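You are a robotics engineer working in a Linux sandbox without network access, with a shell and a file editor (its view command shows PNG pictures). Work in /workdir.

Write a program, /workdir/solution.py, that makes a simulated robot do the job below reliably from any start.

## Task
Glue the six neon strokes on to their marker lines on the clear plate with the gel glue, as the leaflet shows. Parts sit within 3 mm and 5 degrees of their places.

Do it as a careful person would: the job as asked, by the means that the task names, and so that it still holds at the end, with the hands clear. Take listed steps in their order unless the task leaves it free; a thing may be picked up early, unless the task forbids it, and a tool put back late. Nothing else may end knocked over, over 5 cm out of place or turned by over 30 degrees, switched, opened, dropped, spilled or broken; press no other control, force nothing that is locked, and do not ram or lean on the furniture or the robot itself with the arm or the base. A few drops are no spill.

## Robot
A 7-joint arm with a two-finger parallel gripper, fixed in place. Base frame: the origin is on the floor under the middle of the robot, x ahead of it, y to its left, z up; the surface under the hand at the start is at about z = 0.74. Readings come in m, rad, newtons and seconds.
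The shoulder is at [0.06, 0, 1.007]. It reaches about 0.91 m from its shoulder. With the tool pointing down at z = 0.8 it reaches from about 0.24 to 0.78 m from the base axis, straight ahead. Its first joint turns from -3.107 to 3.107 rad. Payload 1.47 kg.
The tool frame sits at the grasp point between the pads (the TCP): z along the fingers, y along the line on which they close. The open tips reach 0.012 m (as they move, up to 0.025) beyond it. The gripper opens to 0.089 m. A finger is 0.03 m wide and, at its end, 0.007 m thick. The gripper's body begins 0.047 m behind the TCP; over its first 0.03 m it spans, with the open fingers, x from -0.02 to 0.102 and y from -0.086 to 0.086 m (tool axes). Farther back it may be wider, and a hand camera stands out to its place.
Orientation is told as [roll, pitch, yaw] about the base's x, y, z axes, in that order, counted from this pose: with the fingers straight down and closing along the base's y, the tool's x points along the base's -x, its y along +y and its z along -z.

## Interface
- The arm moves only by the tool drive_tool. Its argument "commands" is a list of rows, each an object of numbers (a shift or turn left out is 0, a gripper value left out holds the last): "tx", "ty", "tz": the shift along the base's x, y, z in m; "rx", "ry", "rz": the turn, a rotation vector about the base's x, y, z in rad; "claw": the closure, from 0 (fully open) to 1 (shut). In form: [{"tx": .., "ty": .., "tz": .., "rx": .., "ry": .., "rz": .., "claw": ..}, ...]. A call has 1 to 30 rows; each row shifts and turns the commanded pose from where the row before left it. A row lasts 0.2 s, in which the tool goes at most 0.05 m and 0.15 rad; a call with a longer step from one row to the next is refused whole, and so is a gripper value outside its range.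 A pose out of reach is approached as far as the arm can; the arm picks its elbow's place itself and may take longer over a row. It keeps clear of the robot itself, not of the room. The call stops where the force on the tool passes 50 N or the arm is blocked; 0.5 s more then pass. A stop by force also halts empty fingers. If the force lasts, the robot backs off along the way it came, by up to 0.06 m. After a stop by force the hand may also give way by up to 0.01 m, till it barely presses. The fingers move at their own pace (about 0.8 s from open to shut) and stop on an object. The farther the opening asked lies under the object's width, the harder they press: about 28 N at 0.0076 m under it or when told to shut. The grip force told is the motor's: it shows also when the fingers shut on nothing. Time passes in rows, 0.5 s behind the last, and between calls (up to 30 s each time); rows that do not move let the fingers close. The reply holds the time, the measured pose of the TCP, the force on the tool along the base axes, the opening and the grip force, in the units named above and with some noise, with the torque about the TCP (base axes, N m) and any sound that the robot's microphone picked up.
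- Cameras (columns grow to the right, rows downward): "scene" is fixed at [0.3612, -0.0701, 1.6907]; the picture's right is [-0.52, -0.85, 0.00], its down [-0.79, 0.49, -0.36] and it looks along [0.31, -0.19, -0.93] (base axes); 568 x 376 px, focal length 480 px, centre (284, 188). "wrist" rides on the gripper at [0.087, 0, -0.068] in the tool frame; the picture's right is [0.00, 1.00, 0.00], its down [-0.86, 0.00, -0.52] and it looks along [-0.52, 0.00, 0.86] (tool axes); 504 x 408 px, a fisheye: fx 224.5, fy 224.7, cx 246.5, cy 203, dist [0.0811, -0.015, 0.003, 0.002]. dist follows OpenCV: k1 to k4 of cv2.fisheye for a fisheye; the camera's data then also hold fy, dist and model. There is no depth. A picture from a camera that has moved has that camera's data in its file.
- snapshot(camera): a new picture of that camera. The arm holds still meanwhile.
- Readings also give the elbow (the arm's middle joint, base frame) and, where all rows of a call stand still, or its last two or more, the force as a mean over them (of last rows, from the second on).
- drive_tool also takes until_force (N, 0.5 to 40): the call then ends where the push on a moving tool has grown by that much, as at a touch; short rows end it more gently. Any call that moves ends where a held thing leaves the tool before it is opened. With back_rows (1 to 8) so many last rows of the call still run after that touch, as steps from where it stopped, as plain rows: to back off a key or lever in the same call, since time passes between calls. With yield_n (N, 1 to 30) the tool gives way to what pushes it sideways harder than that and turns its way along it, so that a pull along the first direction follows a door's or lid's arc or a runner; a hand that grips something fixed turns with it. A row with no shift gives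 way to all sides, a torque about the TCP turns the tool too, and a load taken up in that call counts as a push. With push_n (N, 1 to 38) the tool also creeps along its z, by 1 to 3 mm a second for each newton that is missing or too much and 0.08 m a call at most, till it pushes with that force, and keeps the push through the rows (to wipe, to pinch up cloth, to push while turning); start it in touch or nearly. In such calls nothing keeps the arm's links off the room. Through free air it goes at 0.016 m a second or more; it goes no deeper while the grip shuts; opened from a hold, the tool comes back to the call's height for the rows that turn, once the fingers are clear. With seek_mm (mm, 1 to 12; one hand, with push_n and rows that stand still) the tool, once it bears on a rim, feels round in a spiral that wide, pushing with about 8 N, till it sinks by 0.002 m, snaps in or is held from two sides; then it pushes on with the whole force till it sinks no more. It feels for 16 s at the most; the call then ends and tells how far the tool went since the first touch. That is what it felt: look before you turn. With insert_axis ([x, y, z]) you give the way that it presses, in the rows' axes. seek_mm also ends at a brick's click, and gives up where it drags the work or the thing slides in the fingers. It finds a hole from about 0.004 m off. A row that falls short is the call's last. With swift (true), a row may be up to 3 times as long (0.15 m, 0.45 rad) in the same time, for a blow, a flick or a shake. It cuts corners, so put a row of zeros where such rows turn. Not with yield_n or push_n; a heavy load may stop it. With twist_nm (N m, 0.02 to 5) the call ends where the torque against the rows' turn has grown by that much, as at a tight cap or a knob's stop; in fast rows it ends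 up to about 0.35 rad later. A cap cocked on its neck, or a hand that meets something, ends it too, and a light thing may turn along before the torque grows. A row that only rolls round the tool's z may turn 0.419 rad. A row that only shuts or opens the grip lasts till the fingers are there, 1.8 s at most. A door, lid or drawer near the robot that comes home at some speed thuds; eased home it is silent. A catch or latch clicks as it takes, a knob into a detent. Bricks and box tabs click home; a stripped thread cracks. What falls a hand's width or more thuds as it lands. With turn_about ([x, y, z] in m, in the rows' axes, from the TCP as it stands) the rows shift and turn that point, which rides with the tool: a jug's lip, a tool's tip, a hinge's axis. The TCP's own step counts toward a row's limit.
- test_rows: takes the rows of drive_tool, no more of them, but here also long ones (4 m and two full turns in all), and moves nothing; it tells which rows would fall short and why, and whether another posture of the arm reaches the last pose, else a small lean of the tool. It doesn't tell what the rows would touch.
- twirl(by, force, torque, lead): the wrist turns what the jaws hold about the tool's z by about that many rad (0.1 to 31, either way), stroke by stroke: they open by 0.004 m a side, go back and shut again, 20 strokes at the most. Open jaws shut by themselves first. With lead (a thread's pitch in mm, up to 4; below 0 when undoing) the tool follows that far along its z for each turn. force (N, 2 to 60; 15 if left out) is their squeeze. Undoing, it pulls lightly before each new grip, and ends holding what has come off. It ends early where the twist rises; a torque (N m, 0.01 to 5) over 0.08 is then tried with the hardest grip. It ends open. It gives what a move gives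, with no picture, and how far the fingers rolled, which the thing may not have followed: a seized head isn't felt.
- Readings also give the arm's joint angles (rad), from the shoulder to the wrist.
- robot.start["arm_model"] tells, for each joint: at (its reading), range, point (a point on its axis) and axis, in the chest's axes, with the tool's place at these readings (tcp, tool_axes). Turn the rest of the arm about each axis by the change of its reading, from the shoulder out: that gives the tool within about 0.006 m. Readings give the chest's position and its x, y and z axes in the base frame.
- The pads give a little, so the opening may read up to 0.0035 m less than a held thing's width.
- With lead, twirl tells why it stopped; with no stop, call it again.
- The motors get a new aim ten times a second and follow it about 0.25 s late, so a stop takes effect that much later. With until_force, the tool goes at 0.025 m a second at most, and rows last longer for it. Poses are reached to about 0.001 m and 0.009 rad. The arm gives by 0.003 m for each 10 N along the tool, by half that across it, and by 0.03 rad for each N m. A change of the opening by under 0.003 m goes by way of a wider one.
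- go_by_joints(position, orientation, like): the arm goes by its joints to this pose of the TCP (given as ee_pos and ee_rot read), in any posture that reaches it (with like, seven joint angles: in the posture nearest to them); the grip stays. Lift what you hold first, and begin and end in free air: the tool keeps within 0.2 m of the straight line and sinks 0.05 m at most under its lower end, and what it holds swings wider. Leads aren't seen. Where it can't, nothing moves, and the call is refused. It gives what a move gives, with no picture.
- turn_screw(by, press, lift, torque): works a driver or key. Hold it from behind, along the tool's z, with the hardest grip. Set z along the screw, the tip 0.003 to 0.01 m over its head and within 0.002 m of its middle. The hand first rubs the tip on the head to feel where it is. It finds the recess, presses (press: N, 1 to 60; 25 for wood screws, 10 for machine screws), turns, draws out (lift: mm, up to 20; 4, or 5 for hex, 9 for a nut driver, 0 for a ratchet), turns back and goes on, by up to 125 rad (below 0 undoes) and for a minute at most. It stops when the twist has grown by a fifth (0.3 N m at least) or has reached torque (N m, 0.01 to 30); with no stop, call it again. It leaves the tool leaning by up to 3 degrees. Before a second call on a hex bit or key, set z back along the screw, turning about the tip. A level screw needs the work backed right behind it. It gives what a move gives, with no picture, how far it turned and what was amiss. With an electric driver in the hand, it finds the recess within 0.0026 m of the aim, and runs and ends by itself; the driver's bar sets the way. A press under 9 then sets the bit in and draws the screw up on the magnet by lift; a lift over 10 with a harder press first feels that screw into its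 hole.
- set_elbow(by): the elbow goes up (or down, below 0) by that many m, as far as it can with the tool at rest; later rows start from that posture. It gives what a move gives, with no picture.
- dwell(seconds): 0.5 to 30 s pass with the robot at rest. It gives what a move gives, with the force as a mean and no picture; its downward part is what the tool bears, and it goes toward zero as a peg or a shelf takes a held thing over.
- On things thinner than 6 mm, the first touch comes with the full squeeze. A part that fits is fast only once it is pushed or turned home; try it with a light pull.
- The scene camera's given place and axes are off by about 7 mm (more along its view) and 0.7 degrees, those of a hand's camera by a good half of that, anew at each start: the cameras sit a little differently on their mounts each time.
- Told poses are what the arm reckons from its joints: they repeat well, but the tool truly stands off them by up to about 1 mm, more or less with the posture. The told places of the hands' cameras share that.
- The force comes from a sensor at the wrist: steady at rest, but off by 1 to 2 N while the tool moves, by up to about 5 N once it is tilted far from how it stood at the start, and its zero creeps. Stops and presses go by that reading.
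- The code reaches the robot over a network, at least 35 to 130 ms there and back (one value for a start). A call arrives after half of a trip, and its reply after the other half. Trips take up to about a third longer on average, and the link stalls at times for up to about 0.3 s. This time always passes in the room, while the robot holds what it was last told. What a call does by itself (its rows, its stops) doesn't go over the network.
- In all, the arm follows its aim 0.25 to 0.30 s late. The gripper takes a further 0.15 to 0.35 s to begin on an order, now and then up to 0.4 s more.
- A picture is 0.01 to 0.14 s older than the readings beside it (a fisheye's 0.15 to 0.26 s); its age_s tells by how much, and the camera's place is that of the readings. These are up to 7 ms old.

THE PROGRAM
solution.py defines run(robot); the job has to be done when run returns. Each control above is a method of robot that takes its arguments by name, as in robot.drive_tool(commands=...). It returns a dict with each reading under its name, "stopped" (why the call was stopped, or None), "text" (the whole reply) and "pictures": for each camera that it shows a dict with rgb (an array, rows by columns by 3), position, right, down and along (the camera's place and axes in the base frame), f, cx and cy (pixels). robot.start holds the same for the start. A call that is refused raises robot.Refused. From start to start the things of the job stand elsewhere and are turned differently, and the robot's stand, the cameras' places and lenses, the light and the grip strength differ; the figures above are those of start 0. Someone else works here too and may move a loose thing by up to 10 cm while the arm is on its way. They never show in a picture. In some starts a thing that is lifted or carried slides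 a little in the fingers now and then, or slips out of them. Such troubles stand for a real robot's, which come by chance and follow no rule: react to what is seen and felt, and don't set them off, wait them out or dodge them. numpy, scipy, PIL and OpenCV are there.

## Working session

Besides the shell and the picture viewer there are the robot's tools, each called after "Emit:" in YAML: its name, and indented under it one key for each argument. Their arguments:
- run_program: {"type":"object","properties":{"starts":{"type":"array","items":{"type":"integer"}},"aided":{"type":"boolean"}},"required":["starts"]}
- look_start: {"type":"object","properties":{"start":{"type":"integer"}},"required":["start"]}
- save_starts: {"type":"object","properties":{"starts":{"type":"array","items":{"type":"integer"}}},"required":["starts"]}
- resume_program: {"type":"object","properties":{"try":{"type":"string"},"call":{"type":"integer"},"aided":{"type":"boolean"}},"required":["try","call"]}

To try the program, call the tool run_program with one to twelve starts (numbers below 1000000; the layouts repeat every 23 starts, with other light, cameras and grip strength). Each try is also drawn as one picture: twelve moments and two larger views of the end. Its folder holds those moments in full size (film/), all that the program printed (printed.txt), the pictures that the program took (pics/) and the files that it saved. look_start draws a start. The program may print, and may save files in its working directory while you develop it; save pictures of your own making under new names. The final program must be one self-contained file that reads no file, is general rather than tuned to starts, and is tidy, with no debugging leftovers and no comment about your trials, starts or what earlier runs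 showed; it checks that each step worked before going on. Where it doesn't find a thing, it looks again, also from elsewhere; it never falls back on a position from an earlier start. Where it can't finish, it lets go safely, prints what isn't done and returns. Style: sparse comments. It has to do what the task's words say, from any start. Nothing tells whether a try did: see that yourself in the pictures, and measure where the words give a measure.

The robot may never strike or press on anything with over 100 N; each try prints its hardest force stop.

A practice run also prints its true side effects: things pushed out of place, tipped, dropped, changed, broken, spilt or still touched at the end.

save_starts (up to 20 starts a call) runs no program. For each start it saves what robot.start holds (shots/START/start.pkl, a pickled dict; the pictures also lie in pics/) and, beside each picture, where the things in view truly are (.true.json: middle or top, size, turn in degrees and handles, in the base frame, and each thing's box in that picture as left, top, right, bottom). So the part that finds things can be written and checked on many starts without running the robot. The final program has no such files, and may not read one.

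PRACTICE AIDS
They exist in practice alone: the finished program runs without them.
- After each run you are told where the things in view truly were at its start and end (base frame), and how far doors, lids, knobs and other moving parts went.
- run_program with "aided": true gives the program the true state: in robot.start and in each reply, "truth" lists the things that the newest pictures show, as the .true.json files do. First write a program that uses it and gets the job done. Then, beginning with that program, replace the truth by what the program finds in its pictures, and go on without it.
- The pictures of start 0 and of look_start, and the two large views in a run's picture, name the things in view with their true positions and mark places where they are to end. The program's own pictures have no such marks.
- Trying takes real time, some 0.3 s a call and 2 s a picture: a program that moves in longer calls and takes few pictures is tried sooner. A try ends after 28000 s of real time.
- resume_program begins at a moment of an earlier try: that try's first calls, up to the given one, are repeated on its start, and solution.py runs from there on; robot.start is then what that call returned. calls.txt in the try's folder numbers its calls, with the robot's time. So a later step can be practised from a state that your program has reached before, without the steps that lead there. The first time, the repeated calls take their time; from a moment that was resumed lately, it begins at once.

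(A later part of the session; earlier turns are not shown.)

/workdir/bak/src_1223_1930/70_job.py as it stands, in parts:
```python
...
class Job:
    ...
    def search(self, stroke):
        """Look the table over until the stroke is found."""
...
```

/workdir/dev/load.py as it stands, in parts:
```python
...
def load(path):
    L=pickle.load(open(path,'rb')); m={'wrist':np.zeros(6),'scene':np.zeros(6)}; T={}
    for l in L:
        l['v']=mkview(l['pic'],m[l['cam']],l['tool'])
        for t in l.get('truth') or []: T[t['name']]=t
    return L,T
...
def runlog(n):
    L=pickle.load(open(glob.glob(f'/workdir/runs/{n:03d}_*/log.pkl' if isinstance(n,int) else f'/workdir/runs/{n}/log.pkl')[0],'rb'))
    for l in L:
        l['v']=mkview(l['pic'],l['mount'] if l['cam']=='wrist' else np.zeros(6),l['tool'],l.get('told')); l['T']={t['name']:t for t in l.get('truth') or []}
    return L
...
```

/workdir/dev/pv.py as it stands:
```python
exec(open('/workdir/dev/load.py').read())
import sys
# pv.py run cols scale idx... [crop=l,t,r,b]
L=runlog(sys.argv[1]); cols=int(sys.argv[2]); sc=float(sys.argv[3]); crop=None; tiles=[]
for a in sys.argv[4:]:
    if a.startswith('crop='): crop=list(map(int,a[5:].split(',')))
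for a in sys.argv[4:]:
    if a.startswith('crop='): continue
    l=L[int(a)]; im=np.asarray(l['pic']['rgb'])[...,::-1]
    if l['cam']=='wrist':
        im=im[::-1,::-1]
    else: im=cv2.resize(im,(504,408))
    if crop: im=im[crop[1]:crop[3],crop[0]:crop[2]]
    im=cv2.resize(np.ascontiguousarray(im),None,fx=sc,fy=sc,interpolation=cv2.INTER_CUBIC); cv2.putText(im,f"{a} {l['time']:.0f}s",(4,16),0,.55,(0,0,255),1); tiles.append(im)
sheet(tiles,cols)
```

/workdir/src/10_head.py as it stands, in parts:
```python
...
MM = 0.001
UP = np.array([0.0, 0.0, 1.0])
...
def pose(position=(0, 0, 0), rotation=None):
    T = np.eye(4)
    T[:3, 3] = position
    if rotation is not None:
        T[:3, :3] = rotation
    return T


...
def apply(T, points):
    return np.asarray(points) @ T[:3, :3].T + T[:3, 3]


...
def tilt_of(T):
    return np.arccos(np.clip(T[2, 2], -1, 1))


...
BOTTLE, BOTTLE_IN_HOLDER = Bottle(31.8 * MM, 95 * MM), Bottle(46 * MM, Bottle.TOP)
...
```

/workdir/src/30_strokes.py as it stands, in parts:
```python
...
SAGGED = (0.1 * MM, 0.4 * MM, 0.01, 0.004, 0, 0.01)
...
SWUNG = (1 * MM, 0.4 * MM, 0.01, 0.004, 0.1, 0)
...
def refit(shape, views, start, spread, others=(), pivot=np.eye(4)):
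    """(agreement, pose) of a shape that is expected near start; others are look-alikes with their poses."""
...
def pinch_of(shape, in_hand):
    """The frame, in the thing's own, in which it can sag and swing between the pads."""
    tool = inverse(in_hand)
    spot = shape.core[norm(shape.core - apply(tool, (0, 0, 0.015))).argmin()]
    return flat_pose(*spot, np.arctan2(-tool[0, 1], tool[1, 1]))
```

Emit:
run_program:
  starts: [146,148,152,126,131,136,156,157,158,159,160,161]
  aided: true

```text
start 146: the program ran to its end; ended at 863 s after 589 calls; force stops 0; side effects: none; picture: runs/053_start146/film.png
truly, at the start (base frame, m): blue neon vee middle [0.623, 0.117, 0.748], turned 107.0 degrees; long blue neon stroke middle [0.507, 0.149, 0.748], turned 120.0 degrees; short green neon stroke middle [0.696, 0.02, 0.748], turned 118.0 degrees; long green neon stroke middle [0.61, -0.318, 0.748], turned 130.0 degrees; orange neon curl middle [0.775, 0.124, 0.748], turned 85.0 degrees; pink neon hook middle [0.526, -0.319, 0.748], turned -35.0 degrees; marked clear plate middle [0.62, -0.13, 0.745], turned -90.0 degrees; gel glue bottle middle [0.735, -0.325, 0.8], turned -90.0 degrees
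truly, at the end (base frame, m): blue neon vee middle [0.618, -0.131, 0.756], turned -90.0 degrees; long blue neon stroke middle [0.658, -0.13, 0.756], turned 90.0 degrees; short green neon stroke middle [0.565, -0.13, 0.755], turned 90.0 degrees; long green neon stroke middle [0.536, -0.129, 0.755], turned 90.0 degrees; orange neon curl middle [0.679, -0.074, 0.755], turned -91.0 degrees; pink neon hook middle [0.688, -0.169, 0.755], turned -90.0 degrees; marked clear plate middle [0.62, -0.13, 0.745], turned -90.0 degrees; gel glue bottle middle [0.736, -0.326, 0.8], turned 24.0 degrees
the glue bottle did not go into its holder; trying again
the arm did not get there (stopped in row 9: the held thing left the tool; the commanded pose is now the measured one); trying again

start 148: the program ran to its end; ended at 1012 s after 689 calls; force stops 0; side effects: none; picture: runs/053_start148/film.png
truly, at the start (base frame, m): blue neon vee middle [0.495, 0.079, 0.748], turned 55.0 degrees; long blue neon stroke middle [0.392, -0.088, 0.748], turned -56.0 degrees; short green neon stroke middle [0.391, -0.333, 0.748], turned -38.0 degrees; long green neon stroke middle [0.533, -0.514, 0.748], turned -11.0 degrees; orange neon curl middle [0.64, 0.051, 0.748], turned -132.0 degrees; pink neon hook middle [0.581, -0.388, 0.748], turned 47.0 degrees; marked clear plate middle [0.57, -0.18, 0.745], turned -90.0 degrees; gel glue bottle middle [0.685, -0.375, 0.8], turned -90.0 degrees
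truly, at the end (base frame, m): blue neon vee middle [0.568, -0.18, 0.755], turned -90.0 degrees; long blue neon stroke middle [0.611, -0.18, 0.755], turned -90.0 degrees; short green neon stroke middle [0.515, -0.18, 0.755], turned -90.0 degrees; long green neon stroke middle [0.488, -0.179, 0.755], turned 90.0 degrees; orange neon curl middle [0.629, -0.122, 0.755], turned -90.0 degrees; pink neon hook middle [0.637, -0.217, 0.755], turned -90.0 degrees; marked clear plate middle [0.57, -0.18, 0.745], turned -90.0 degrees; gel glue bottle middle [0.686, -0.376, 0.8], turned 116.0 degrees; cocktail sign leaflet middle [0.825, -0.192, 0.873], turned -87.0 degrees
the arm did not get there (stopped in row 12: the held thing left the tool; the commanded pose is now the measured one); trying again
the arm did not get there (stopped in row 10: the held thing left the tool; the commanded pose is now the measured one); trying again
the arm did not get there (stopped in row 13: the held thing left the tool; the commanded pose is now the measured one); trying again

start 152: the program ran to its end; ended at 708 s after 458 calls; force stops 0; side effects: none; picture: runs/053_start152/film.png
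truly, at the start (base frame, m): blue neon vee middle [0.407, 0.291, 0.748], turned 88.0 degrees; long blue neon stroke middle [0.398, 0.042, 0.748], turned 82.0 degrees; short green neon stroke middle [0.707, -0.201, 0.748], turned -97.0 degrees; long green neon stroke middle [0.365, -0.069, 0.748], turned -159.0 degrees; orange neon curl middle [0.626, 0.303, 0.748], turned -160.0 degrees; pink neon hook middle [0.473, -0.101, 0.748], turned -157.0 degrees; marked clear plate middle [0.57, 0.07, 0.745], turned -90.0 degrees; gel glue bottle middle [0.685, -0.125, 0.8], turned -90.0 degrees; cocktail sign leaflet middle [0.839, 0.055, 0.873], turned -95.0 degrees
truly, at the end (base frame, m): blue neon vee middle [0.567, 0.071, 0.755], turned -90.0 degrees; long blue neon stroke middle [0.609, 0.071, 0.755], turned 90.0 degrees; short green neon stroke middle [0.514, 0.07, 0.756], turned 90.0 degrees; long green neon stroke middle [0.486, 0.071, 0.755], turned -90.0 degrees; orange neon curl middle [0.629, 0.129, 0.755], turned -90.0 degrees; pink neon hook middle [0.637, 0.033, 0.755], turned -89.0 degrees; marked clear plate middle [0.569, 0.071, 0.745], turned -90.0 degrees; gel glue bottle middle [0.685, -0.124, 0.8], turned -93.0 degrees; cocktail sign leaflet middle [0.839, 0.055, 0.873], turned -95.0 degrees
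the glue bottle slipped out of the fingers; trying again

start 126: the program ran to its end; ended at 631 s after 414 calls; force stops 0; side effects: none; picture: runs/053_start126/film.png
truly, at the start (base frame, m): blue neon vee middle [0.623, 0.076, 0.748], turned 177.0 degrees; long blue neon stroke middle [0.391, -0.084, 0.748], turned 133.0 degrees; short green neon stroke middle [0.565, -0.36, 0.748], turned 75.0 degrees; long green neon stroke middle [0.462, -0.282, 0.748], turned 33.0 degrees; orange neon curl middle [0.751, 0.152, 0.748], turned 84.0 degrees; pink neon hook middle [0.654, -0.275, 0.748], turned -178.0 degrees; new module middle [0.57, 0.325, 0.749], turned -84.0 degrees; arrow sign board middle [0.62, 0.515, 0.763], turned -90.0 degrees; scrap tray middle [0.695, 0.285, 0.752], turned -90.0 degrees
truly, at the end (base frame, m): blue neon vee middle [0.617, -0.13, 0.755], turned -90.0 degrees; long blue neon stroke middle [0.66, -0.13, 0.755], turned 90.0 degrees; short green neon stroke middle [0.564, -0.131, 0.755], turned 90.0 degrees; long green neon stroke middle [0.536, -0.13, 0.755], turned 90.0 degrees; orange neon curl middle [0.679, -0.073, 0.755], turned -91.0 degrees; pink neon hook middle [0.687, -0.168, 0.755], turned -91.0 degrees; marked clear plate middle [0.62, -0.13, 0.745], turned -90.0 degrees; gel glue bottle middle [0.735, -0.324, 0.8], turned -88.0 degrees; cocktail sign leaflet middle [0.873, -0.212, 0.873], turned -89.0 degrees

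start 131: the program ran to its end; ended at 804 s after 550 calls; force stops 0; side effects: none; picture: runs/053_start131/film.png
truly, at the start (base frame, m): blue neon vee middle [0.736, 0.151, 0.748], turned -158.0 degrees; long blue neon stroke middle [0.454, 0.142, 0.748], turned -1.0 degrees; short green neon stroke middle [0.439, -0.168, 0.748], turned -162.0 degrees; long green neon stroke middle [0.411, 0.006, 0.748], turned 150.0 degrees; orange neon curl middle [0.778, 0.044, 0.748], turned 73.0 degrees; pink neon hook middle [0.634, -0.392, 0.748], turned -124.0 degrees; marked clear plate middle [0.62, -0.08, 0.745], turned -90.0 degrees; new module middle [0.57, 0.375, 0.749], turned -84.0 degrees; scrap tray middle [0.695, 0.335, 0.752], turned -90.0 degrees
truly, at the end (base frame, m): blue neon vee middle [0.617, -0.079, 0.755], turned -90.0 degrees; long blue neon stroke middle [0.659, -0.081, 0.756], turned -90.0 degrees; short green neon stroke middle [0.565, -0.08, 0.755], turned -90.0 degrees; long green neon stroke middle [0.536, -0.08, 0.755], turned 89.0 degrees; orange neon curl middle [0.679, -0.022, 0.755], turned -90.0 degrees; pink neon hook middle [0.687, -0.116, 0.756], turned -90.0 degrees; marked clear plate middle [0.62, -0.08, 0.745], turned -90.0 degrees; gel glue bottle middle [0.736, -0.275, 0.8], turned 130.0 degrees; cocktail sign leaflet middle [0.919, -0.08, 0.873], turned -90.0 degrees
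the glue bottle slipped out of the fingers; trying again
the fingers did not close on the orange curl; trying again

start 136: the program ran to its end; ended at 1331 s after 966 calls; force stops 0; side effects: none; picture: runs/053_start136/film.png
truly, at the start (base frame, m): blue neon vee middle [0.579, 0.237, 0.748], turned -96.0 degrees; long blue neon stroke middle [0.45, 0.166, 0.748], turned 26.0 degrees; short green neon stroke middle [0.432, 0.041, 0.748], turned 39.0 degrees; long green neon stroke middle [0.569, -0.314, 0.748], turned -55.0 degrees; orange neon curl middle [0.782, 0.261, 0.748], turned 119.0 degrees; pink neon hook middle [0.476, -0.317, 0.748], turned 6.0 degrees; new module middle [0.52, 0.425, 0.749], turned -84.0 degrees
truly, at the end (base frame, m): blue neon vee middle [0.569, -0.03, 0.755], turned -90.0 degrees; long blue neon stroke middle [0.611, -0.03, 0.756], turned 90.0 degrees; short green neon stroke middle [0.515, -0.03, 0.755], turned 90.0 degrees; long green neon stroke middle [0.487, -0.03, 0.755], turned -90.0 degrees; orange neon curl middle [0.656, 0.159, 0.748], turned -61.0 degrees; pink neon hook middle [0.476, -0.317, 0.748], turned 6.0 degrees; marked clear plate middle [0.57, -0.03, 0.745], turned -90.0 degrees; green neon reel middle [0.845, -0.475, 0.758], turned -84.0 degrees; cocktail sign leaflet middle [0.841, -0.087, 0.873], turned -90.0 degrees
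the arm did not get there (stopped in row 11: the held thing left the tool; the commanded pose is now the measured one); trying again
the fingers did not close on the long blue stroke; trying again
the arm did not get there (stopped in row 2: the held thing left the tool; the commanded pose is now the measured one); trying again
the arm did not get there (stopped in row 14: the held thing left the tool; the commanded pose is now the measured one); trying again
the arm did not get there (stopped in row 5: the held thing left the tool; the commanded pose is now the measured one); trying again
the arm did not get there (stopped in row 2: the held thing left the tool; the commanded pose is now the measured one); trying again
the glue bottle slipped out of the fingers; trying again
the glue bottle is not to be seen; trying again
the glue bottle is not to be seen; trying again
stopped: the glue bottle is not to be seen
not done: the orange curl is not glued on its line
not done: the pink hook is not glued on its line
not done: the glue bottle is not back in its holder

start 156: the program ran to its end; ended at 1429 s after 956 calls; force stops 0; side effects: none; picture: runs/053_start156/film.png
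truly, at the start (base frame, m): blue neon vee middle [0.65, 0.049, 0.748], turned -108.0 degrees; long blue neon stroke middle [0.469, 0.044, 0.748], turned -118.0 degrees; short green neon stroke middle [0.589, -0.379, 0.748], turned 125.0 degrees; long green neon stroke middle [0.474, -0.384, 0.748], turned -85.0 degrees; orange neon curl middle [0.755, -0.014, 0.748], turned 118.0 degrees; pink neon hook middle [0.666, -0.448, 0.748], turned 122.0 degrees; new module middle [0.57, 0.275, 0.749], turned -84.0 degrees
truly, at the end (base frame, m): blue neon vee middle [0.618, -0.18, 0.755], turned -90.0 degrees; long blue neon stroke middle [0.661, -0.181, 0.755], turned -90.0 degrees; short green neon stroke middle [0.565, -0.18, 0.755], turned 90.0 degrees; long green neon stroke middle [0.537, -0.18, 0.755], turned -90.0 degrees; orange neon curl middle [0.68, -0.122, 0.755], turned -90.0 degrees; pink neon hook middle [0.688, -0.217, 0.755], turned -89.0 degrees; marked clear plate middle [0.62, -0.18, 0.745], turned -90.0 degrees; gel glue bottle middle [0.736, -0.374, 0.8], turned -117.0 degrees
the arm did not get there (stopped in row 13: the held thing left the tool; the commanded pose is now the measured one); trying again
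the arm did not get there (stopped in row 11: the held thing left the tool; the commanded pose is now the measured one); trying again
the arm did not get there (out of reach); trying again
the arm did not get there (stopped in row 11: the held thing left the tool; the commanded pose is now the measured one); trying again
the arm did not get there (stopped in row 11: the held thing left the tool; the commanded pose is now the measured one); trying again
the arm did not get there (stopped in row 22: the held thing left the tool; the commanded pose is now the measured one); trying again

start 157: the program ran to its end; ended at 645 s after 444 calls; force stops 0; side effects: none; picture: runs/053_start157/film.png
truly, at the start (base frame, m): blue neon vee middle [0.596, 0.107, 0.748], turned 22.0 degrees; long blue neon stroke middle [0.311, -0.08, 0.748], turned 101.0 degrees; short green neon stroke middle [0.561, -0.32, 0.748], turned 170.0 degrees; long green neon stroke middle [0.335, -0.286, 0.748], turned -49.0 degrees; orange neon curl middle [0.754, 0.115, 0.748], turned 170.0 degrees; pink neon hook middle [0.731, -0.112, 0.748], turned -96.0 degrees; new module middle [0.52, 0.325, 0.749], turned -84.0 degrees; marked clear plate middle [0.57, -0.13, 0.745], turned -90.0 degrees
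truly, at the end (base frame, m): blue neon vee middle [0.569, -0.131, 0.755], turned -90.0 degrees; long blue neon stroke middle [0.61, -0.13, 0.755], turned 90.0 degrees; short green neon stroke middle [0.515, -0.131, 0.755], turned -90.0 degrees; long green neon stroke middle [0.488, -0.132, 0.755], turned -90.0 degrees; orange neon curl middle [0.63, -0.073, 0.755], turned -90.0 degrees; pink neon hook middle [0.639, -0.167, 0.755], turned -89.0 degrees; marked clear plate middle [0.57, -0.13, 0.745], turned -90.0 degrees; gel glue bottle middle [0.685, -0.325, 0.8], turned -91.0 degrees; cocktail sign leaflet middle [0.871, -0.163, 0.873], turned -90.0 degrees
the glue bottle slipped out of the fingers; trying again

start 158: the program ran to its end; ended at 693 s after 472 calls; force stops 0; side effects: none; picture: runs/053_start158/film.png
truly, at the start (base frame, m): blue neon vee middle [0.631, 0.021, 0.748], turned 83.0 degrees; long blue neon stroke middle [0.724, 0.056, 0.748], turned -70.0 degrees; short green neon stroke middle [0.327, -0.438, 0.748], turned -1.0 degrees; long green neon stroke middle [0.609, -0.393, 0.748], turned -167.0 degrees; orange neon curl middle [0.534, -0.045, 0.748], turned -122.0 degrees; pink neon hook middle [0.529, -0.497, 0.748], turned 159.0 degrees; marked clear plate middle [0.57, -0.23, 0.745], turned -90.0 degrees
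truly, at the end (base frame, m): blue neon vee middle [0.568, -0.229, 0.755], turned -90.0 degrees; long blue neon stroke middle [0.61, -0.23, 0.755], turned -91.0 degrees; short green neon stroke middle [0.515, -0.229, 0.755], turned 90.0 degrees; long green neon stroke middle [0.486, -0.23, 0.755], turned -90.0 degrees; orange neon curl middle [0.63, -0.172, 0.755], turned -90.0 degrees; pink neon hook middle [0.638, -0.267, 0.755], turned -90.0 degrees; marked clear plate middle [0.57, -0.23, 0.745], turned -90.0 degrees; gel glue bottle middle [0.686, -0.426, 0.8], turned -92.0 degrees; cocktail sign leaflet middle [0.869, -0.23, 0.873], turned -90.0 degrees
the long green stroke has slid in the fingers; trying again

start 159: the program ran to its end; ended at 652 s after 435 calls; force stops 0; side effects: none; picture: runs/053_start159/film.png
truly, at the start (base frame, m): blue neon vee middle [0.58, 0.237, 0.748], turned -96.0 degrees; long blue neon stroke middle [0.451, 0.166, 0.748], turned 26.0 degrees; short green neon stroke middle [0.432, 0.041, 0.748], turned 39.0 degrees; long green neon stroke middle [0.568, -0.314, 0.748], turned -56.0 degrees; orange neon curl middle [0.782, 0.26, 0.748], turned 119.0 degrees; pink neon hook middle [0.476, -0.317, 0.748], turned 6.0 degrees; gel glue bottle middle [0.685, -0.225, 0.8], turned -90.0 degrees; marked clear plate middle [0.57, -0.03, 0.745], turned -90.0 degrees; cocktail sign leaflet middle [0.841, -0.087, 0.873], turned -90.0 degrees
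truly, at the end (base frame, m): blue neon vee middle [0.569, -0.031, 0.755], turned -90.0 degrees; long blue neon stroke middle [0.61, -0.031, 0.755], turned -90.0 degrees; short green neon stroke middle [0.516, -0.03, 0.755], turned 89.0 degrees; long green neon stroke middle [0.488, -0.03, 0.755], turned -91.0 degrees; orange neon curl middle [0.63, 0.028, 0.755], turned -90.0 degrees; pink neon hook middle [0.638, -0.067, 0.755], turned -90.0 degrees; marked clear plate middle [0.57, -0.03, 0.745], turned -90.0 degrees; gel glue bottle middle [0.686, -0.226, 0.8], turned -90.0 degrees; cocktail sign leaflet middle [0.841, -0.087, 0.873], turned -90.0 degrees
the fingers did not close on the blue vee; trying again

start 160: the program ran to its end; ended at 756 s after 529 calls; force stops 0; side effects: none; picture: runs/053_start160/film.png
truly, at the start (base frame, m): blue neon vee middle [0.579, 0.155, 0.748], turned 165.0 degrees; long blue neon stroke middle [0.413, 0.058, 0.748], turned -26.0 degrees; short green neon stroke middle [0.516, -0.355, 0.748], turned 13.0 degrees; long green neon stroke middle [0.417, -0.296, 0.748], turned -159.0 degrees; orange neon curl middle [0.592, 0.05, 0.748], turned -37.0 degrees; pink neon hook middle [0.595, -0.357, 0.748], turned -111.0 degrees; marked clear plate middle [0.57, -0.13, 0.745], turned -90.0 degrees; gel glue bottle middle [0.685, -0.325, 0.8], turned -90.0 degrees; cocktail sign leaflet middle [0.838, -0.045, 0.873], turned -97.0 degrees
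truly, at the end (base frame, m): blue neon vee middle [0.569, -0.129, 0.756], turned -90.0 degrees; long blue neon stroke middle [0.609, -0.13, 0.756], turned -91.0 degrees; short green neon stroke middle [0.515, -0.131, 0.755], turned 90.0 degrees; long green neon stroke middle [0.487, -0.13, 0.755], turned -90.0 degrees; orange neon curl middle [0.63, -0.072, 0.755], turned -91.0 degrees; pink neon hook middle [0.639, -0.168, 0.756], turned -91.0 degrees; marked clear plate middle [0.57, -0.13, 0.745], turned -90.0 degrees; gel glue bottle middle [0.685, -0.325, 0.8], turned -91.0 degrees; cocktail sign leaflet middle [0.838, -0.045, 0.873], turned -97.0 degrees
the fingers did not close on the short green stroke; trying again

start 161: the program ran to its end; ended at 709 s after 489 calls; force stops 0; side effects: none; picture: runs/053_start161/film.png
truly, at the start (base frame, m): blue neon vee middle [0.751, -0.003, 0.748], turned -22.0 degrees; long blue neon stroke middle [0.555, -0.016, 0.748], turned 54.0 degrees; short green neon stroke middle [0.632, -0.115, 0.748], turned 154.0 degrees; long green neon stroke middle [0.518, -0.435, 0.748], turned 108.0 degrees; orange neon curl middle [0.709, -0.112, 0.748], turned -132.0 degrees; pink neon hook middle [0.55, -0.613, 0.748], turned 150.0 degrees; new module middle [0.57, 0.175, 0.749], turned -84.0 degrees; scrap tray middle [0.695, 0.135, 0.752], turned -90.0 degrees
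truly, at the end (base frame, m): blue neon vee middle [0.619, -0.281, 0.755], turned -90.0 degrees; long blue neon stroke middle [0.66, -0.279, 0.756], turned 90.0 degrees; short green neon stroke middle [0.565, -0.28, 0.756], turned 90.0 degrees; long green neon stroke middle [0.537, -0.28, 0.755], turned 90.0 degrees; orange neon curl middle [0.68, -0.222, 0.755], turned -90.0 degrees; pink neon hook middle [0.689, -0.318, 0.755], turned -90.0 degrees; marked clear plate middle [0.621, -0.28, 0.745], turned -90.0 degrees; gel glue bottle middle [0.736, -0.475, 0.8], turned -96.0 degrees
the orange curl has slid in the fingers; trying again
```

```bash
cd /workdir; grep -n "TROUBLE\|====" runs/053_start136/out.txt | cut -c1-120; awk '/==== orange/{f=1} f' runs/053_start136/out.txt | cut -c1-170 | tail -60
```

```text
3:  43.3 p9 ==== blue vee
32: 140.8 p20 ==== long blue stroke
38: 158.9 p23 TROUBLE the arm did not get there (stopped in row 11: the held thing left the tool; the commanded pose is 
75: 335.1 p53 TROUBLE the fingers did not close on the long blue stroke | 4, 0.127] elbow: [0.182, 0.0108, 1.278] joints
88: 381.8 p59 ==== short green stroke
116: 472.5 p70 ==== long green stroke
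144: 556.5 p81 ==== orange curl
164: 627.4 p90 TROUBLE the arm did not get there (stopped in row 2: the held thing left the tool; the commanded pose is 
179: 731.4 p108 TROUBLE the arm did not get there (stopped in row 14: the held thing left the tool; the commanded pose i
211: 888.1 p135 TROUBLE the arm did not get there (stopped in row 5: the held thing left the tool; the commanded pose is
241:1018.0 p159 TROUBLE the arm did not get there (stopped in row 2: the held thing left the tool; the commanded pose is
264:1128.3 p177 TROUBLE the glue bottle slipped out of the fingers |  -2.651] elbow: [0.22, -0.0552, 1.252] joints allow
269:1200.0 p198 TROUBLE the glue bottle is not to be seen | 2.679] elbow: [0.1399, -0.0751, 1.284] joints allow a turn a
274:1272.0 p219 TROUBLE the glue bottle is not to be seen | ] elbow: [0.078, -0.182, 1.2419] joints allow a turn about t
278:1328.7 p236 TROUBLE the glue bottle is not to be seen |  elbow: [0.14, -0.0771, 1.2829] joints allow a turn about th
 953.7 p148 hold glue bottle 0.9 [-0.1 -0.6  0.7 -0.4 -0.   0. ] 0.0256 old err [-0.9 -0.8  0.4] tilt 0 new err [-1.  -1.1  1.1] tilt 0
 955.5 p149 hold glue bottle 0.87 [-0.1 -0.4  0.9 -0.3 -0.  -0. ] 0.0256 old err [-0.5 -0.1  0.1] tilt 1 new err [-0.6 -0.3  1. ] tilt 1
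 959.7 p149 returned [0.5 0.  1.3] [0.0, 0.5, 0.9]
 962.1 p150 holder 0.96 [ 1.2 -0.5] err [-1.1 -0.3 -0.2] tilt 0
 971.3 p151 over orange curl 0.98 [-1.2 -1.6 -1. ] err [-0.9 -0.7 -0.7] 0 tilt 0 cost 0.25
 975.8 p152 holder 0.94 [ 0.6 -0.8] err [-1.1 -0.3 -0.2] tilt 0
 979.1 p152 gripped [ 0.3 -0.3  0.6 -0.3 -0.   0.2] [0.4, 1.0, 1.0]
 980.5 p153 hold glue bottle 0.83 [ 0.  -0.2  0.4 -0.1  0.   0. ] 0.0256 old err [-1.1  0.1 -0.7] tilt 0 new err [-1.1  0.  -0.3] tilt 0
 982.3 p153 route 0 0 13
 985.6 p154 hold glue bottle 0.94 [-0.   0.1 -0.2  0.1  0.  -0. ] 0.0256 old err [-1.3 -0.4 -1. ] tilt 0 new err [-1.3 -0.4 -1.2] tilt 0
 985.6 p154 plate 27 [-0.1  0.2 -0.1]
 989.2 p154 dot [0.  0.4 0. ] [0.2, 0.7, 0.7]
 992.8 p154 dot [0.  0.2 2. ] [0.4, 0.8, 1.1]
 994.2 p155 hold glue bottle 0.85 [0.  0.1 0.8 0.  0.  0. ] 0.0256 old err [-1.1 -0.1 -1.1] tilt 0 new err [-1.  -0.  -0.4] tilt 0
 994.2 p155 dots seen 2 of 2
 994.2 p155 route 0 0 13
 997.7 p156 hold glue bottle 0.81 [ 0.  -0.7  0.7 -0.4  0.   0. ] 0.0256 old err [-0.8  0.2 -1.3] tilt 0 new err [-1.  -0.1 -0.6] tilt 0
 999.5 p157 hold glue bottle 0.84 [ 0.  -0.1  1.  -0.1 -0.   0. ] 0.0256 old err [-1.5 -0.6 -1.5] tilt 0 new err [-1.5 -0.6 -0.5] tilt 0
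1002.8 p157 returned [ 0.1  0.  -0.7] [0.3, 0.7, 1.4]
1005.2 p158 holder 0.91 [ 2.7 -1.3] err [-1.1 -0.3 -0.2] tilt 0
1009.9 p159 over orange curl 0.99 [-1.  -0.   0.4] err [-1.4  0.1 -0.7] 1 tilt 0 cost 0.25
1016.1 p159 took [ 0.3 -0.2  0.3 -0.4  0.2  0.4] [0.5, 0.6, 0.8]
1018.0 p159 TROUBLE the arm did not get there (stopped in row 2: the held thing left the tool; the commanded pose is now the measured one) | 2.967] chest position: [-0.00
1038.2 p166 made out orange curl 0.91 Tumbled [658.5 160.8 753.6  65.4 167.4  -3.6] 178
1056.5 p170 made out orange curl 0.86 Stroke [657.8 160.6 739.9   0.9  -1.  -61.4] 1
1056.5 p170 twin 1 0.437 0.364 h 1.1
1056.5 p170 twin 179 0 0.354 h -1.4
1056.5 p170 seen Stroke err [-0.2 -1.5 -0.2] -0 tilt 0
1068.4 p171 over orange curl 0.98 [ 0.1 -0.2  0.8] err [-0.3 -1.7 -0.2] 1 tilt 0 cost 0.25
1072.9 p172 holder 0.93 [ 1.5 -1.4] err [-1.1 -0.3 -0.2] tilt 0
1075.6 p172 gripped [ 0.5 -0.3  0.   0.1 -0.  -0.3] [0.5, 0.5, 0.9]
1077.0 p173 hold glue bottle 0.93 [-0.  -0.   0.4 -0.1 -0.   0. ] 0.0256 old err [-1.7 -0.1 -1.1] tilt 0 new err [-1.7 -0.1 -0.7] tilt 0
1078.8 p173 route 0 0 13
1082.1 p174 hold glue bottle 0.44 [  6.9  -5.5 -29.8  -2.2  -9.2  -0.1] 0.0252 old err [-2.5  8.  33.8] tilt 15 new err [-4.4  4.7  3.4] tilt 15
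1082.1 p174 plate 20 [ 0.5 -0.5  0. ]
1084.3 p174 EARLY touch 0.033099408888793036
1086.6 p174 dot [-0.4  1.3 33.2] [0.2, 0.5, 1.4]
1090.4 p174 dot [ 0.6 -0.3 -0.5] [0.2, 0.7, 1.1]
1091.8 p175 hold glue bottle 0.42 [ 6.9 -6.2  2.  -2.4 -6.8 -0. ] 0.0252 old err [-2.1  8.3  0.3] tilt 15 new err [-2.   4.1  1.9] tilt 15
1091.8 p175 dots seen 2 of 2
1091.8 p175 route 0 0 13
1096.3 p176 hold glue bottle 0.48 [-0.  -5.7  0.3 -2.3  0.   0. ] 0.0252 old err [0.8 8.3 0.1] tilt 15 new err [-1.3  5.2  0.4] tilt 15
1099.2 p177 hold glue bottle 0.41 [-0.1 -8.6  7.3 -2.7  0.  -0. ] 0.0252 old err [ 1.5  8.2 -0.3] tilt 15 new err [-2.3  3.2  6.9] tilt 15
1103.3 p177 returned [ 0.2  1.4 20.1] [0.2, 0.8, 0.1]
1125.5 p177 sought [ -2.1   1.7 -53.5] None
1128.3 p177 TROUBLE the glue bottle slipped out of the fingers |  -2.651] elbow: [0.22, -0.0552, 1.252] joints allow a turn about the tool's z of: [6.283, -0.524] chest p
1150.7 p184 made out glue bottle 0.0 NoneType None None
1163.9 p189 made out glue bottle 0.75 Fallen [585.2 629.4 752.4   1.5  -2.4  68.6] 3
1182.5 p193 made out glue bottle 0.0 NoneType None None
1200.0 p198 made out glue bottle 0.0 NoneType None None
1200.0 p198 TROUBLE the glue bottle is not to be seen | 2.679] elbow: [0.1399, -0.0751, 1.284] joints allow a turn about the tool's z of: [5.934, -0.349] chest position: 
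1222.7 p205 made out glue bottle 0.0 NoneType None None
1236.0 p210 made out glue bottle 0.76 Fallen [586.9 640.5 750.9  -3.1   5.3  66.1] 6
1254.7 p214 made out glue bottle 0.2 Fallen [605.4 653.6 728.1   7.7  -9.8  82.7] 11
1272.0 p219 made out glue bottle 0.0 NoneType None None
1272.0 p219 TROUBLE the glue bottle is not to be seen | ] elbow: [0.078, -0.182, 1.2419] joints allow a turn about the tool's z of: [5.76, -0.873] chest position: [-0.000
1294.4 p226 made out glue bottle 0.0 NoneType None None
1307.5 p231 made out glue bottle 0.26 Fallen [577.3 622.3 757.5  -0.1   0.2  40.6] 0
1328.7 p236 made out glue bottle 0.0 NoneType None None
1328.7 p236 TROUBLE the glue bottle is not to be seen |  elbow: [0.14, -0.0771, 1.2829] joints allow a turn about the tool's z of: [5.934, -0.349] chest position: [-0.000
```

View /workdir/runs/053_start136/film.png

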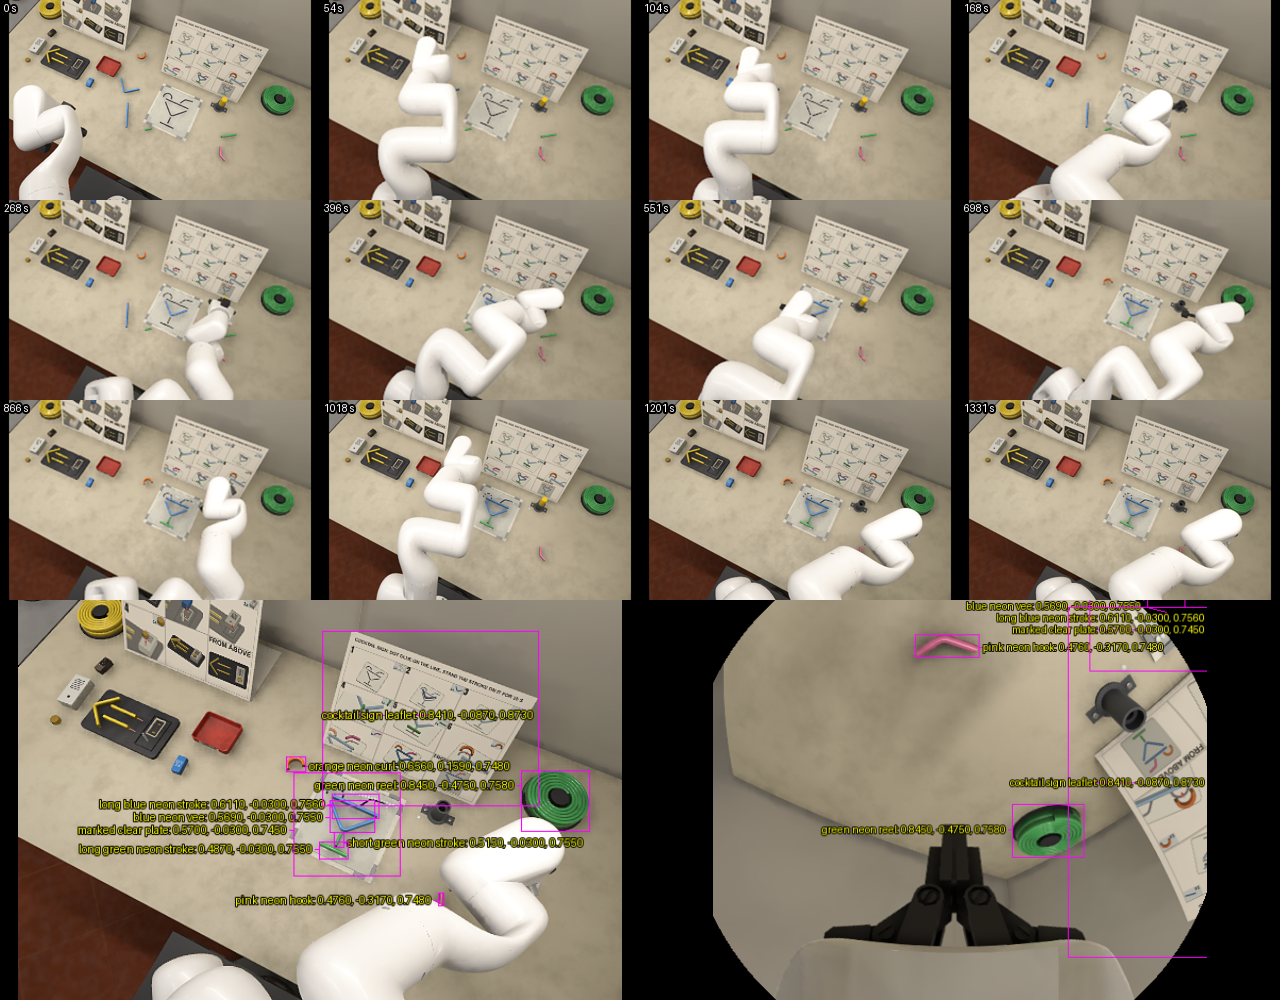

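```bash
cd /workdir; python3 dev/pv.py 053_start136 3 1 173 174 175 176 177 178; cat dev/load.py; python3 - <<'P'
exec(open('/workdir/dev/load.py').read())
L=runlog('053_start136')
for i in range(172,186):
    t=L[i]['T'].get('gel glue bottle'); print(i,L[i]['cam'],t and (t['centre'].round(3),t['tilt'],t['yaw']))
P
```

```text
import glob,pickle,numpy as np
for f in sorted(glob.glob('/workdir/src/*.py')): exec(compile(open(f).read(),f,'exec'))
np.set_printoptions(precision=2,suppress=True,linewidth=170)
def load(path):
    L=pickle.load(open(path,'rb')); m={'wrist':np.zeros(6),'scene':np.zeros(6)}; T={}
    for l in L:
        l['v']=mkview(l['pic'],m[l['cam']],l['tool'])
        for t in l.get('truth') or []: T[t['name']]=t
    return L,T
TN=dict(zip([s.name for s in STROKES],['blue neon vee','long blue neon stroke','short green neon stroke','long green neon stroke','orange neon curl','pink neon hook']))
def true_pose(s,t):
    c=np.array(t.get('middle',t.get('centre'))); yaw=np.radians(t['turn'] if 'turn' in t else t['yaw'])
    k=s.skin([0.0])[:,:2]; bb=(k.min(0)+k.max(0))/2
    return flat_pose(c[0],c[1],c[2]-0.008,yaw)@pose(at_height(-bb,0))
def survey(n):
    L,T=load(glob.glob(f'/workdir/runs/01[56]_start{n}/log.pkl')[0])
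    W=[l['v'] for l in L if l['cam']=='wrist']
    p=T['marked clear plate']; c=p.get('middle',p.get('centre'))
    P=calibrate(W,flat_pose(c[0],c[1],.747,-np.pi/2),True)
    return L,T,P
def tile(v,s,S,extra=(),size=250,outline=None):
    px=v.project(apply(S,s.core)); c=(px.min(0)+px.max(0))/2; h=max((px.max(0)-px.min(0)).max()/2+24,22); k=size/2/h
    M=np.array([[k,0,size/2-k*c[0]],[0,k,size/2-k*c[1]]]); im=cv2.warpAffine(v.rgb[...,::-1].copy(),M,(size,size),flags=cv2.INTER_CUBIC)
    g=np.stack(np.meshgrid(np.arange(size),np.arange(size)),-1).reshape(-1,2); g=(g-M[:,2])/k
    for X,col in [(S,(0,0,255))]+[(e,(0,255,255)) for e in extra]:
        m=(s.gaps(apply(inverse(X),v.camera[:3,3]),v.rays(g)@X[:3,:3])<0).reshape(size,size).astype(np.uint8)
        cv2.drawContours(im,cv2.findContours(m,cv2.RETR_LIST,cv2.CHAIN_APPROX_NONE)[0],-1,col,1)
    if outline is not None:
        for q in outline: cv2.circle(im,tuple(np.int32(q*k+M[:,2]+.5)),1,(255,255,255),-1)
    return im[::-1,::-1].copy()
def sheet(tiles,cols=6,path='/tmp/a.png'):
    while len(tiles)%cols: tiles.append(tiles[0]*0)
    cv2.imwrite(path,np.vstack([np.hstack(tiles[k:k+cols]) for k in range(0,len(tiles),cols)]))
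import json
from PIL import Image
def picview(f,mount,C):
    d=json.load(open(f[:-4]+'.json')); d['rgb']=np.array(Image.open(f).convert('RGB')); v=mkview(d,mount,None); v.tool=v.told@inverse(C); return v
def show(T): return np.r_[T[:3,3]*1000,np.degrees(Rotation.from_matrix(T[:3,:3]).as_rotvec())].round(1)

def make_room(n):
    L,T,P=survey(n); W=[l['v'] for l in L if l['cam']=='wrist']
    R=Room(P,find(BOTTLE_IN_HOLDER,W,.752),find_leaflets(W,P),bare_table(W))
    for s in STROKES: R.things[s]=true_pose(s,T[TN[s.name]])
    R.note_clutter(); return R
BYNAME={s.name:s for s in STROKES+[BOTTLE]}
def runlog(n):
    L=pickle.load(open(glob.glob(f'/workdir/runs/{n:03d}_*/log.pkl' if isinstance(n,int) else f'/workdir/runs/{n}/log.pkl')[0],'rb'))
    for l in L:
        l['v']=mkview(l['pic'],l['mount'] if l['cam']=='wrist' else np.zeros(6),l['tool'],l.get('told')); l['T']={t['name']:t for t in l.get('truth') or []}
    return L
def recal(d,dz=0):
    import re
    L=runlog(d); level=float(re.search(r'level ([\d.]+)',open(f'/workdir/runs/{d}/out.txt').read())[1])+dz
    W=[l for l in L if l['cam']=='wrist']; m=W[10]['mount'].copy(); M=inverse(W[0]['tool'])@W[0]['v'].told
    for l in W: l['v']=mkview(l['pic'],m,l['tool']); l['v'].told=l['tool']@M
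    P=W[10]['plate'].copy(); P[2,3]=level
    return L,calibrate([l['v'] for l in W[:10]],P,True)
def centre(s,T):
    k=s.skin([0.0])[:,:2]; return apply(T,np.r_[(k.min(0)+k.max(0))/2,.008])
def cases(*kinds):
    for d,kind,name,l,P in pickle.load(open('/tmp/cases.pkl','rb')):
        if kind in kinds:
            l['v']=mkview(l['pic'],l['mount'],l['tool']); l['v'].told=l['told']; yield d,kind,BYNAME.get(name),l,P

_View=View
def mkview(pic,mount,tool,told=None):
    v=_View(pic,told_place(pic) if told is None else told,mount); v.tool=tool; return v

def dbg(*a): print('  dbg',*a)
def room_at(L,i):
    W=[l for l in L if l['cam']=='wrist'][:10]; V=[mkview(l['pic'],L[12]['mount'],l['tool'],l.get('told')) for l in W]; P=L[i]['plate']
    R=Room(P,find_holder(V,P[2,3]-PLATE_RISE+HOLDER_FLOOR),find_leaflets(V,P),bare_table(V))
    R.things={BYNAME[k]:T for k,T in L[10]['strokes'].items()}; R.note_clutter()
    R.things={BYNAME[k]:T for k,T in L[i]['strokes'].items() if k!='glue bottle'}; return RTraceback (most recent call last):
  File "<stdin>", line 4, in <module>
AttributeError: 'list' object has no attribute 'round'. Did you mean: 'count'?
```

View /tmp/a.png

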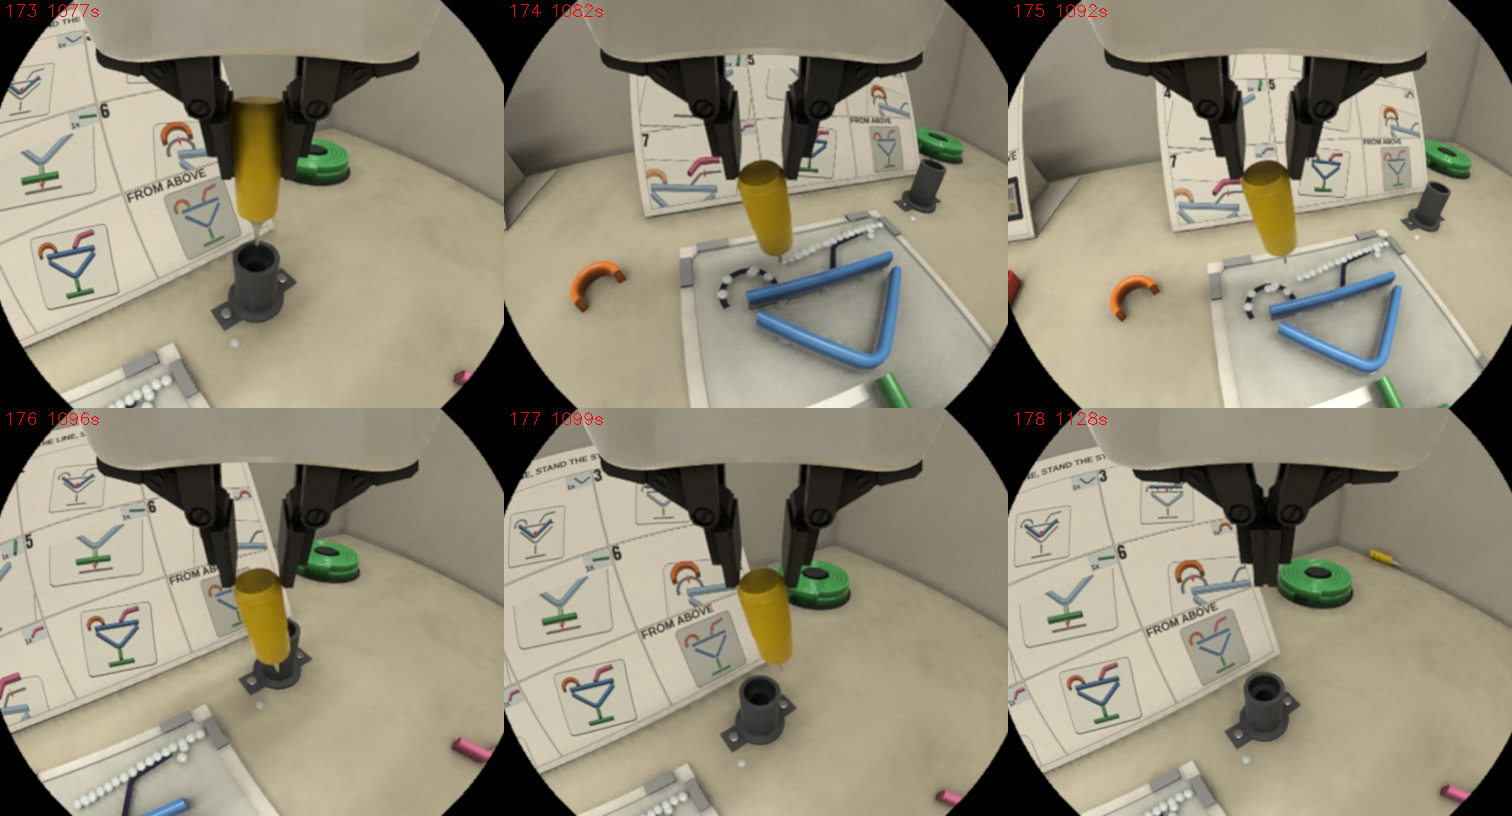

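```bash
cd /workdir; python3 - <<'P'
exec(open('/workdir/dev/load.py').read())
L=runlog('053_start136')
for i in range(172,186):
    t=L[i]['T'].get('gel glue bottle'); print(i,L[i]['cam'],t and (t['centre'],t['tilt'],t['yaw']))
print(L[174]['T']['gel glue bottle'])
P
grep -h " hold glue" runs/04[1259]_*/out.txt runs/05[03]_*/out.txt | awk '{print $6}' | sort -n | awk '{b=int($1*10)/10; c[b]++} END{for(k in c) print k,c[k]}' | sort -n;  grep " hold glue" runs/04[1259]_*/out.txt runs/05[03]_*/out.txt | awk '{for(i=1;i<=NF;i++) if($i=="bottle" && $(i+1)<0.7) print}' | cut -c6-190
```

```text
172 wrist ([0.685, -0.225, 0.8], 0, 80.0)
173 wrist ([0.685, -0.225, 0.861], 0, 80.0)
174 wrist ([0.638, 0.007, 0.794], 15, 97.0)
175 wrist ([0.635, 0.022, 0.827], 15, 99.0)
176 wrist ([0.657, -0.191, 0.827], 15, 79.0)
177 wrist ([0.682, -0.234, 0.86], 15, 76.0)
178 wrist None
179 scene None
180 wrist None
181 wrist None
182 wrist None
183 wrist None
184 wrist None
185 wrist None
{'name': 'gel glue bottle', 'centre': [0.638, 0.007, 0.794], 'size': [0.026, 0.026, 0.097], 'yaw': 97.0, 'tilt': 15, 'foot_top_z': [0.743, 0.845]}
0.3 4
0.4 4
0.6 1
0.7 84
0.8 587
0.9 1636
041_start103/out.txt: 200.8 p29 hold glue bottle 0.67 [  4.6   5.7 -24.3   2.1  -5.8   0. ] 0.0264 old err [ 0.2 -3.6 26.5] tilt 15 new err [0.3 0.4 1.9] tilt 15
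053_start136/out.txt: 607.8 p87 hold glue bottle 0.38 [ -0.   -5.  -33.9  -1.8   0.    0. ] 0.0248 old err [-1.9  9.4 33.9] tilt 17 new err [-2.9  6.4 -0. ] tilt 17
053_start136/out.txt: 617.0 p88 hold glue bottle 0.38 [ 8.9 -5.8  1.4 -2.4 -8.6  0. ] 0.0244 old err [-1.7  9.8  0.9] tilt 18 new err [-1.   5.7  1.7] tilt 18
053_start136/out.txt: 621.6 p89 hold glue bottle 0.38 [-0.  -5.6 -0.9 -2.3  0.   0. ] 0.0244 old err [ 2.1 10.1  0.8] tilt 18 new err [-0.1  7.  -0.1] tilt 18
053_start136/out.txt: 624.5 p90 hold glue bottle 0.37 [ 5.6 -6.1  1.6 -2.1 -6.9  0. ] 0.0244 old err [2.2 9.2 0.7] tilt 18 new err [-0.6  5.9  1.9] tilt 18
053_start136/out.txt:1082.1 p174 hold glue bottle 0.44 [  6.9  -5.5 -29.8  -2.2  -9.2  -0.1] 0.0252 old err [-2.5  8.  33.8] tilt 15 new err [-4.4  4.7  3.4] tilt 15
053_start136/out.txt:1091.8 p175 hold glue bottle 0.42 [ 6.9 -6.2  2.  -2.4 -6.8 -0. ] 0.0252 old err [-2.1  8.3  0.3] tilt 15 new err [-2.   4.1  1.9] tilt 15
053_start136/out.txt:1096.3 p176 hold glue bottle 0.48 [-0.  -5.7  0.3 -2.3  0.   0. ] 0.0252 old err [0.8 8.3 0.1] tilt 15 new err [-1.3  5.2  0.4] tilt 15
053_start136/out.txt:1099.2 p177 hold glue bottle 0.41 [-0.1 -8.6  7.3 -2.7  0.  -0. ] 0.0252 old err [ 1.5  8.2 -0.3] tilt 15 new err [-2.3  3.2  6.9] tilt 15
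```

```bash
cd /workdir; grep -h " hold glue" runs/04[1259]_*/out.txt runs/05[03]_*/out.txt | python3 -c "
import sys,re,numpy as np
z=[float(re.search(r'\[(.*?)\]',l)[1].split()[2]) for l in sys.stdin]
print(len(z),sorted(round(-x) for x in z if x<-4))"; ls -d runs/04[1259]_* runs/05[03]_* | wc -l
cat > dev/t79.py <<'P'
exec(open('/workdir/dev/load.py').read())
import re
TIPPED=(2*MM,1*MM,0.01,0.2,0.1,0)
for d in sorted(glob.glob('runs/04[1259]_*')+glob.glob('runs/05[03]_*')):
    idx=[]
    for line in open(d+'/out.txt'):
        if ' hold glue' in line and float(line.split('bottle')[1].split()[0])<0.75: idx.append(int(re.search(r' p(\d+) ',line)[1]))
    if not idx: continue
    L=runlog(d[5:])
    for i in idx:
        l=L[i]; t=l['T'].get('gel glue bottle'); best=(0,None); out=[]
        if not t: continue
        for sag,spread in ((0, SAGGED), (0.012, SAGGED), (0.024, SAGGED), (0.036, SAGGED), (0, SWUNG), (0.02, SWUNG),(0,TIPPED),(0.03,TIPPED)):
            if best[0]<0.75:
                g=l['in_hand']@pose(-sag*UP)
                f=refit(BOTTLE,[l['v']],l['tool']@g,spread,pivot=pinch_of(BOTTLE,g)); out.append(round(f[0],2))
                best=max(best,f,key=lambda f:f[0])
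        T=best[1]
        print(d[5:],i,np.array(out),((apply(T,(0,0,.0485))-t['centre'])*1000).round(1),'tilt',round(np.degrees(tilt_of(T))),t['tilt'])
P
python3 dev/t79.py
```

```text
2316 [4, 4, 4, 4, 4, 5, 6, 6, 6, 6, 6, 6, 10, 22, 23, 24, 30, 30, 34, 34, 37, 38]
64
041_start103 29 [0.66 0.64 0.64 0.61 0.67 0.67 0.95] [-1.9  1.7  1.4] tilt 9 15
053_start136 87 [0.16 0.36 0.35 0.37 0.1  0.09 0.98] [-0.2  0.8  3. ] tilt 20 17
053_start136 88 [0.35 0.36 0.26 0.34 0.38 0.2  1.  ] [-3.5  0.5  3.8] tilt 18 18
053_start136 89 [0.38 0.37 0.25 0.22 0.29 0.21 0.96] [-2.5  1.3  2.9] tilt 18 18
053_start136 90 [0.35 0.34 0.29 0.32 0.37 0.26 0.99] [-3.3  1.5  3.6] tilt 18 18
053_start136 174 [0.19 0.4  0.4  0.4  0.09 0.1  0.98] [-1.9  0.5  4.1] tilt 18 15
053_start136 175 [0.41 0.42 0.32 0.36 0.42 0.26 1.  ] [-3.4  0.9  3.8] tilt 15 15
053_start136 176 [0.48 0.47 0.27 0.24 0.47 0.19 0.97] [-3.   1.   2.9] tilt 15 15
053_start136 177 [0.38 0.37 0.33 0.41 0.41 0.3  0.99] [-3.   2.1  3.4] tilt 15 15
```

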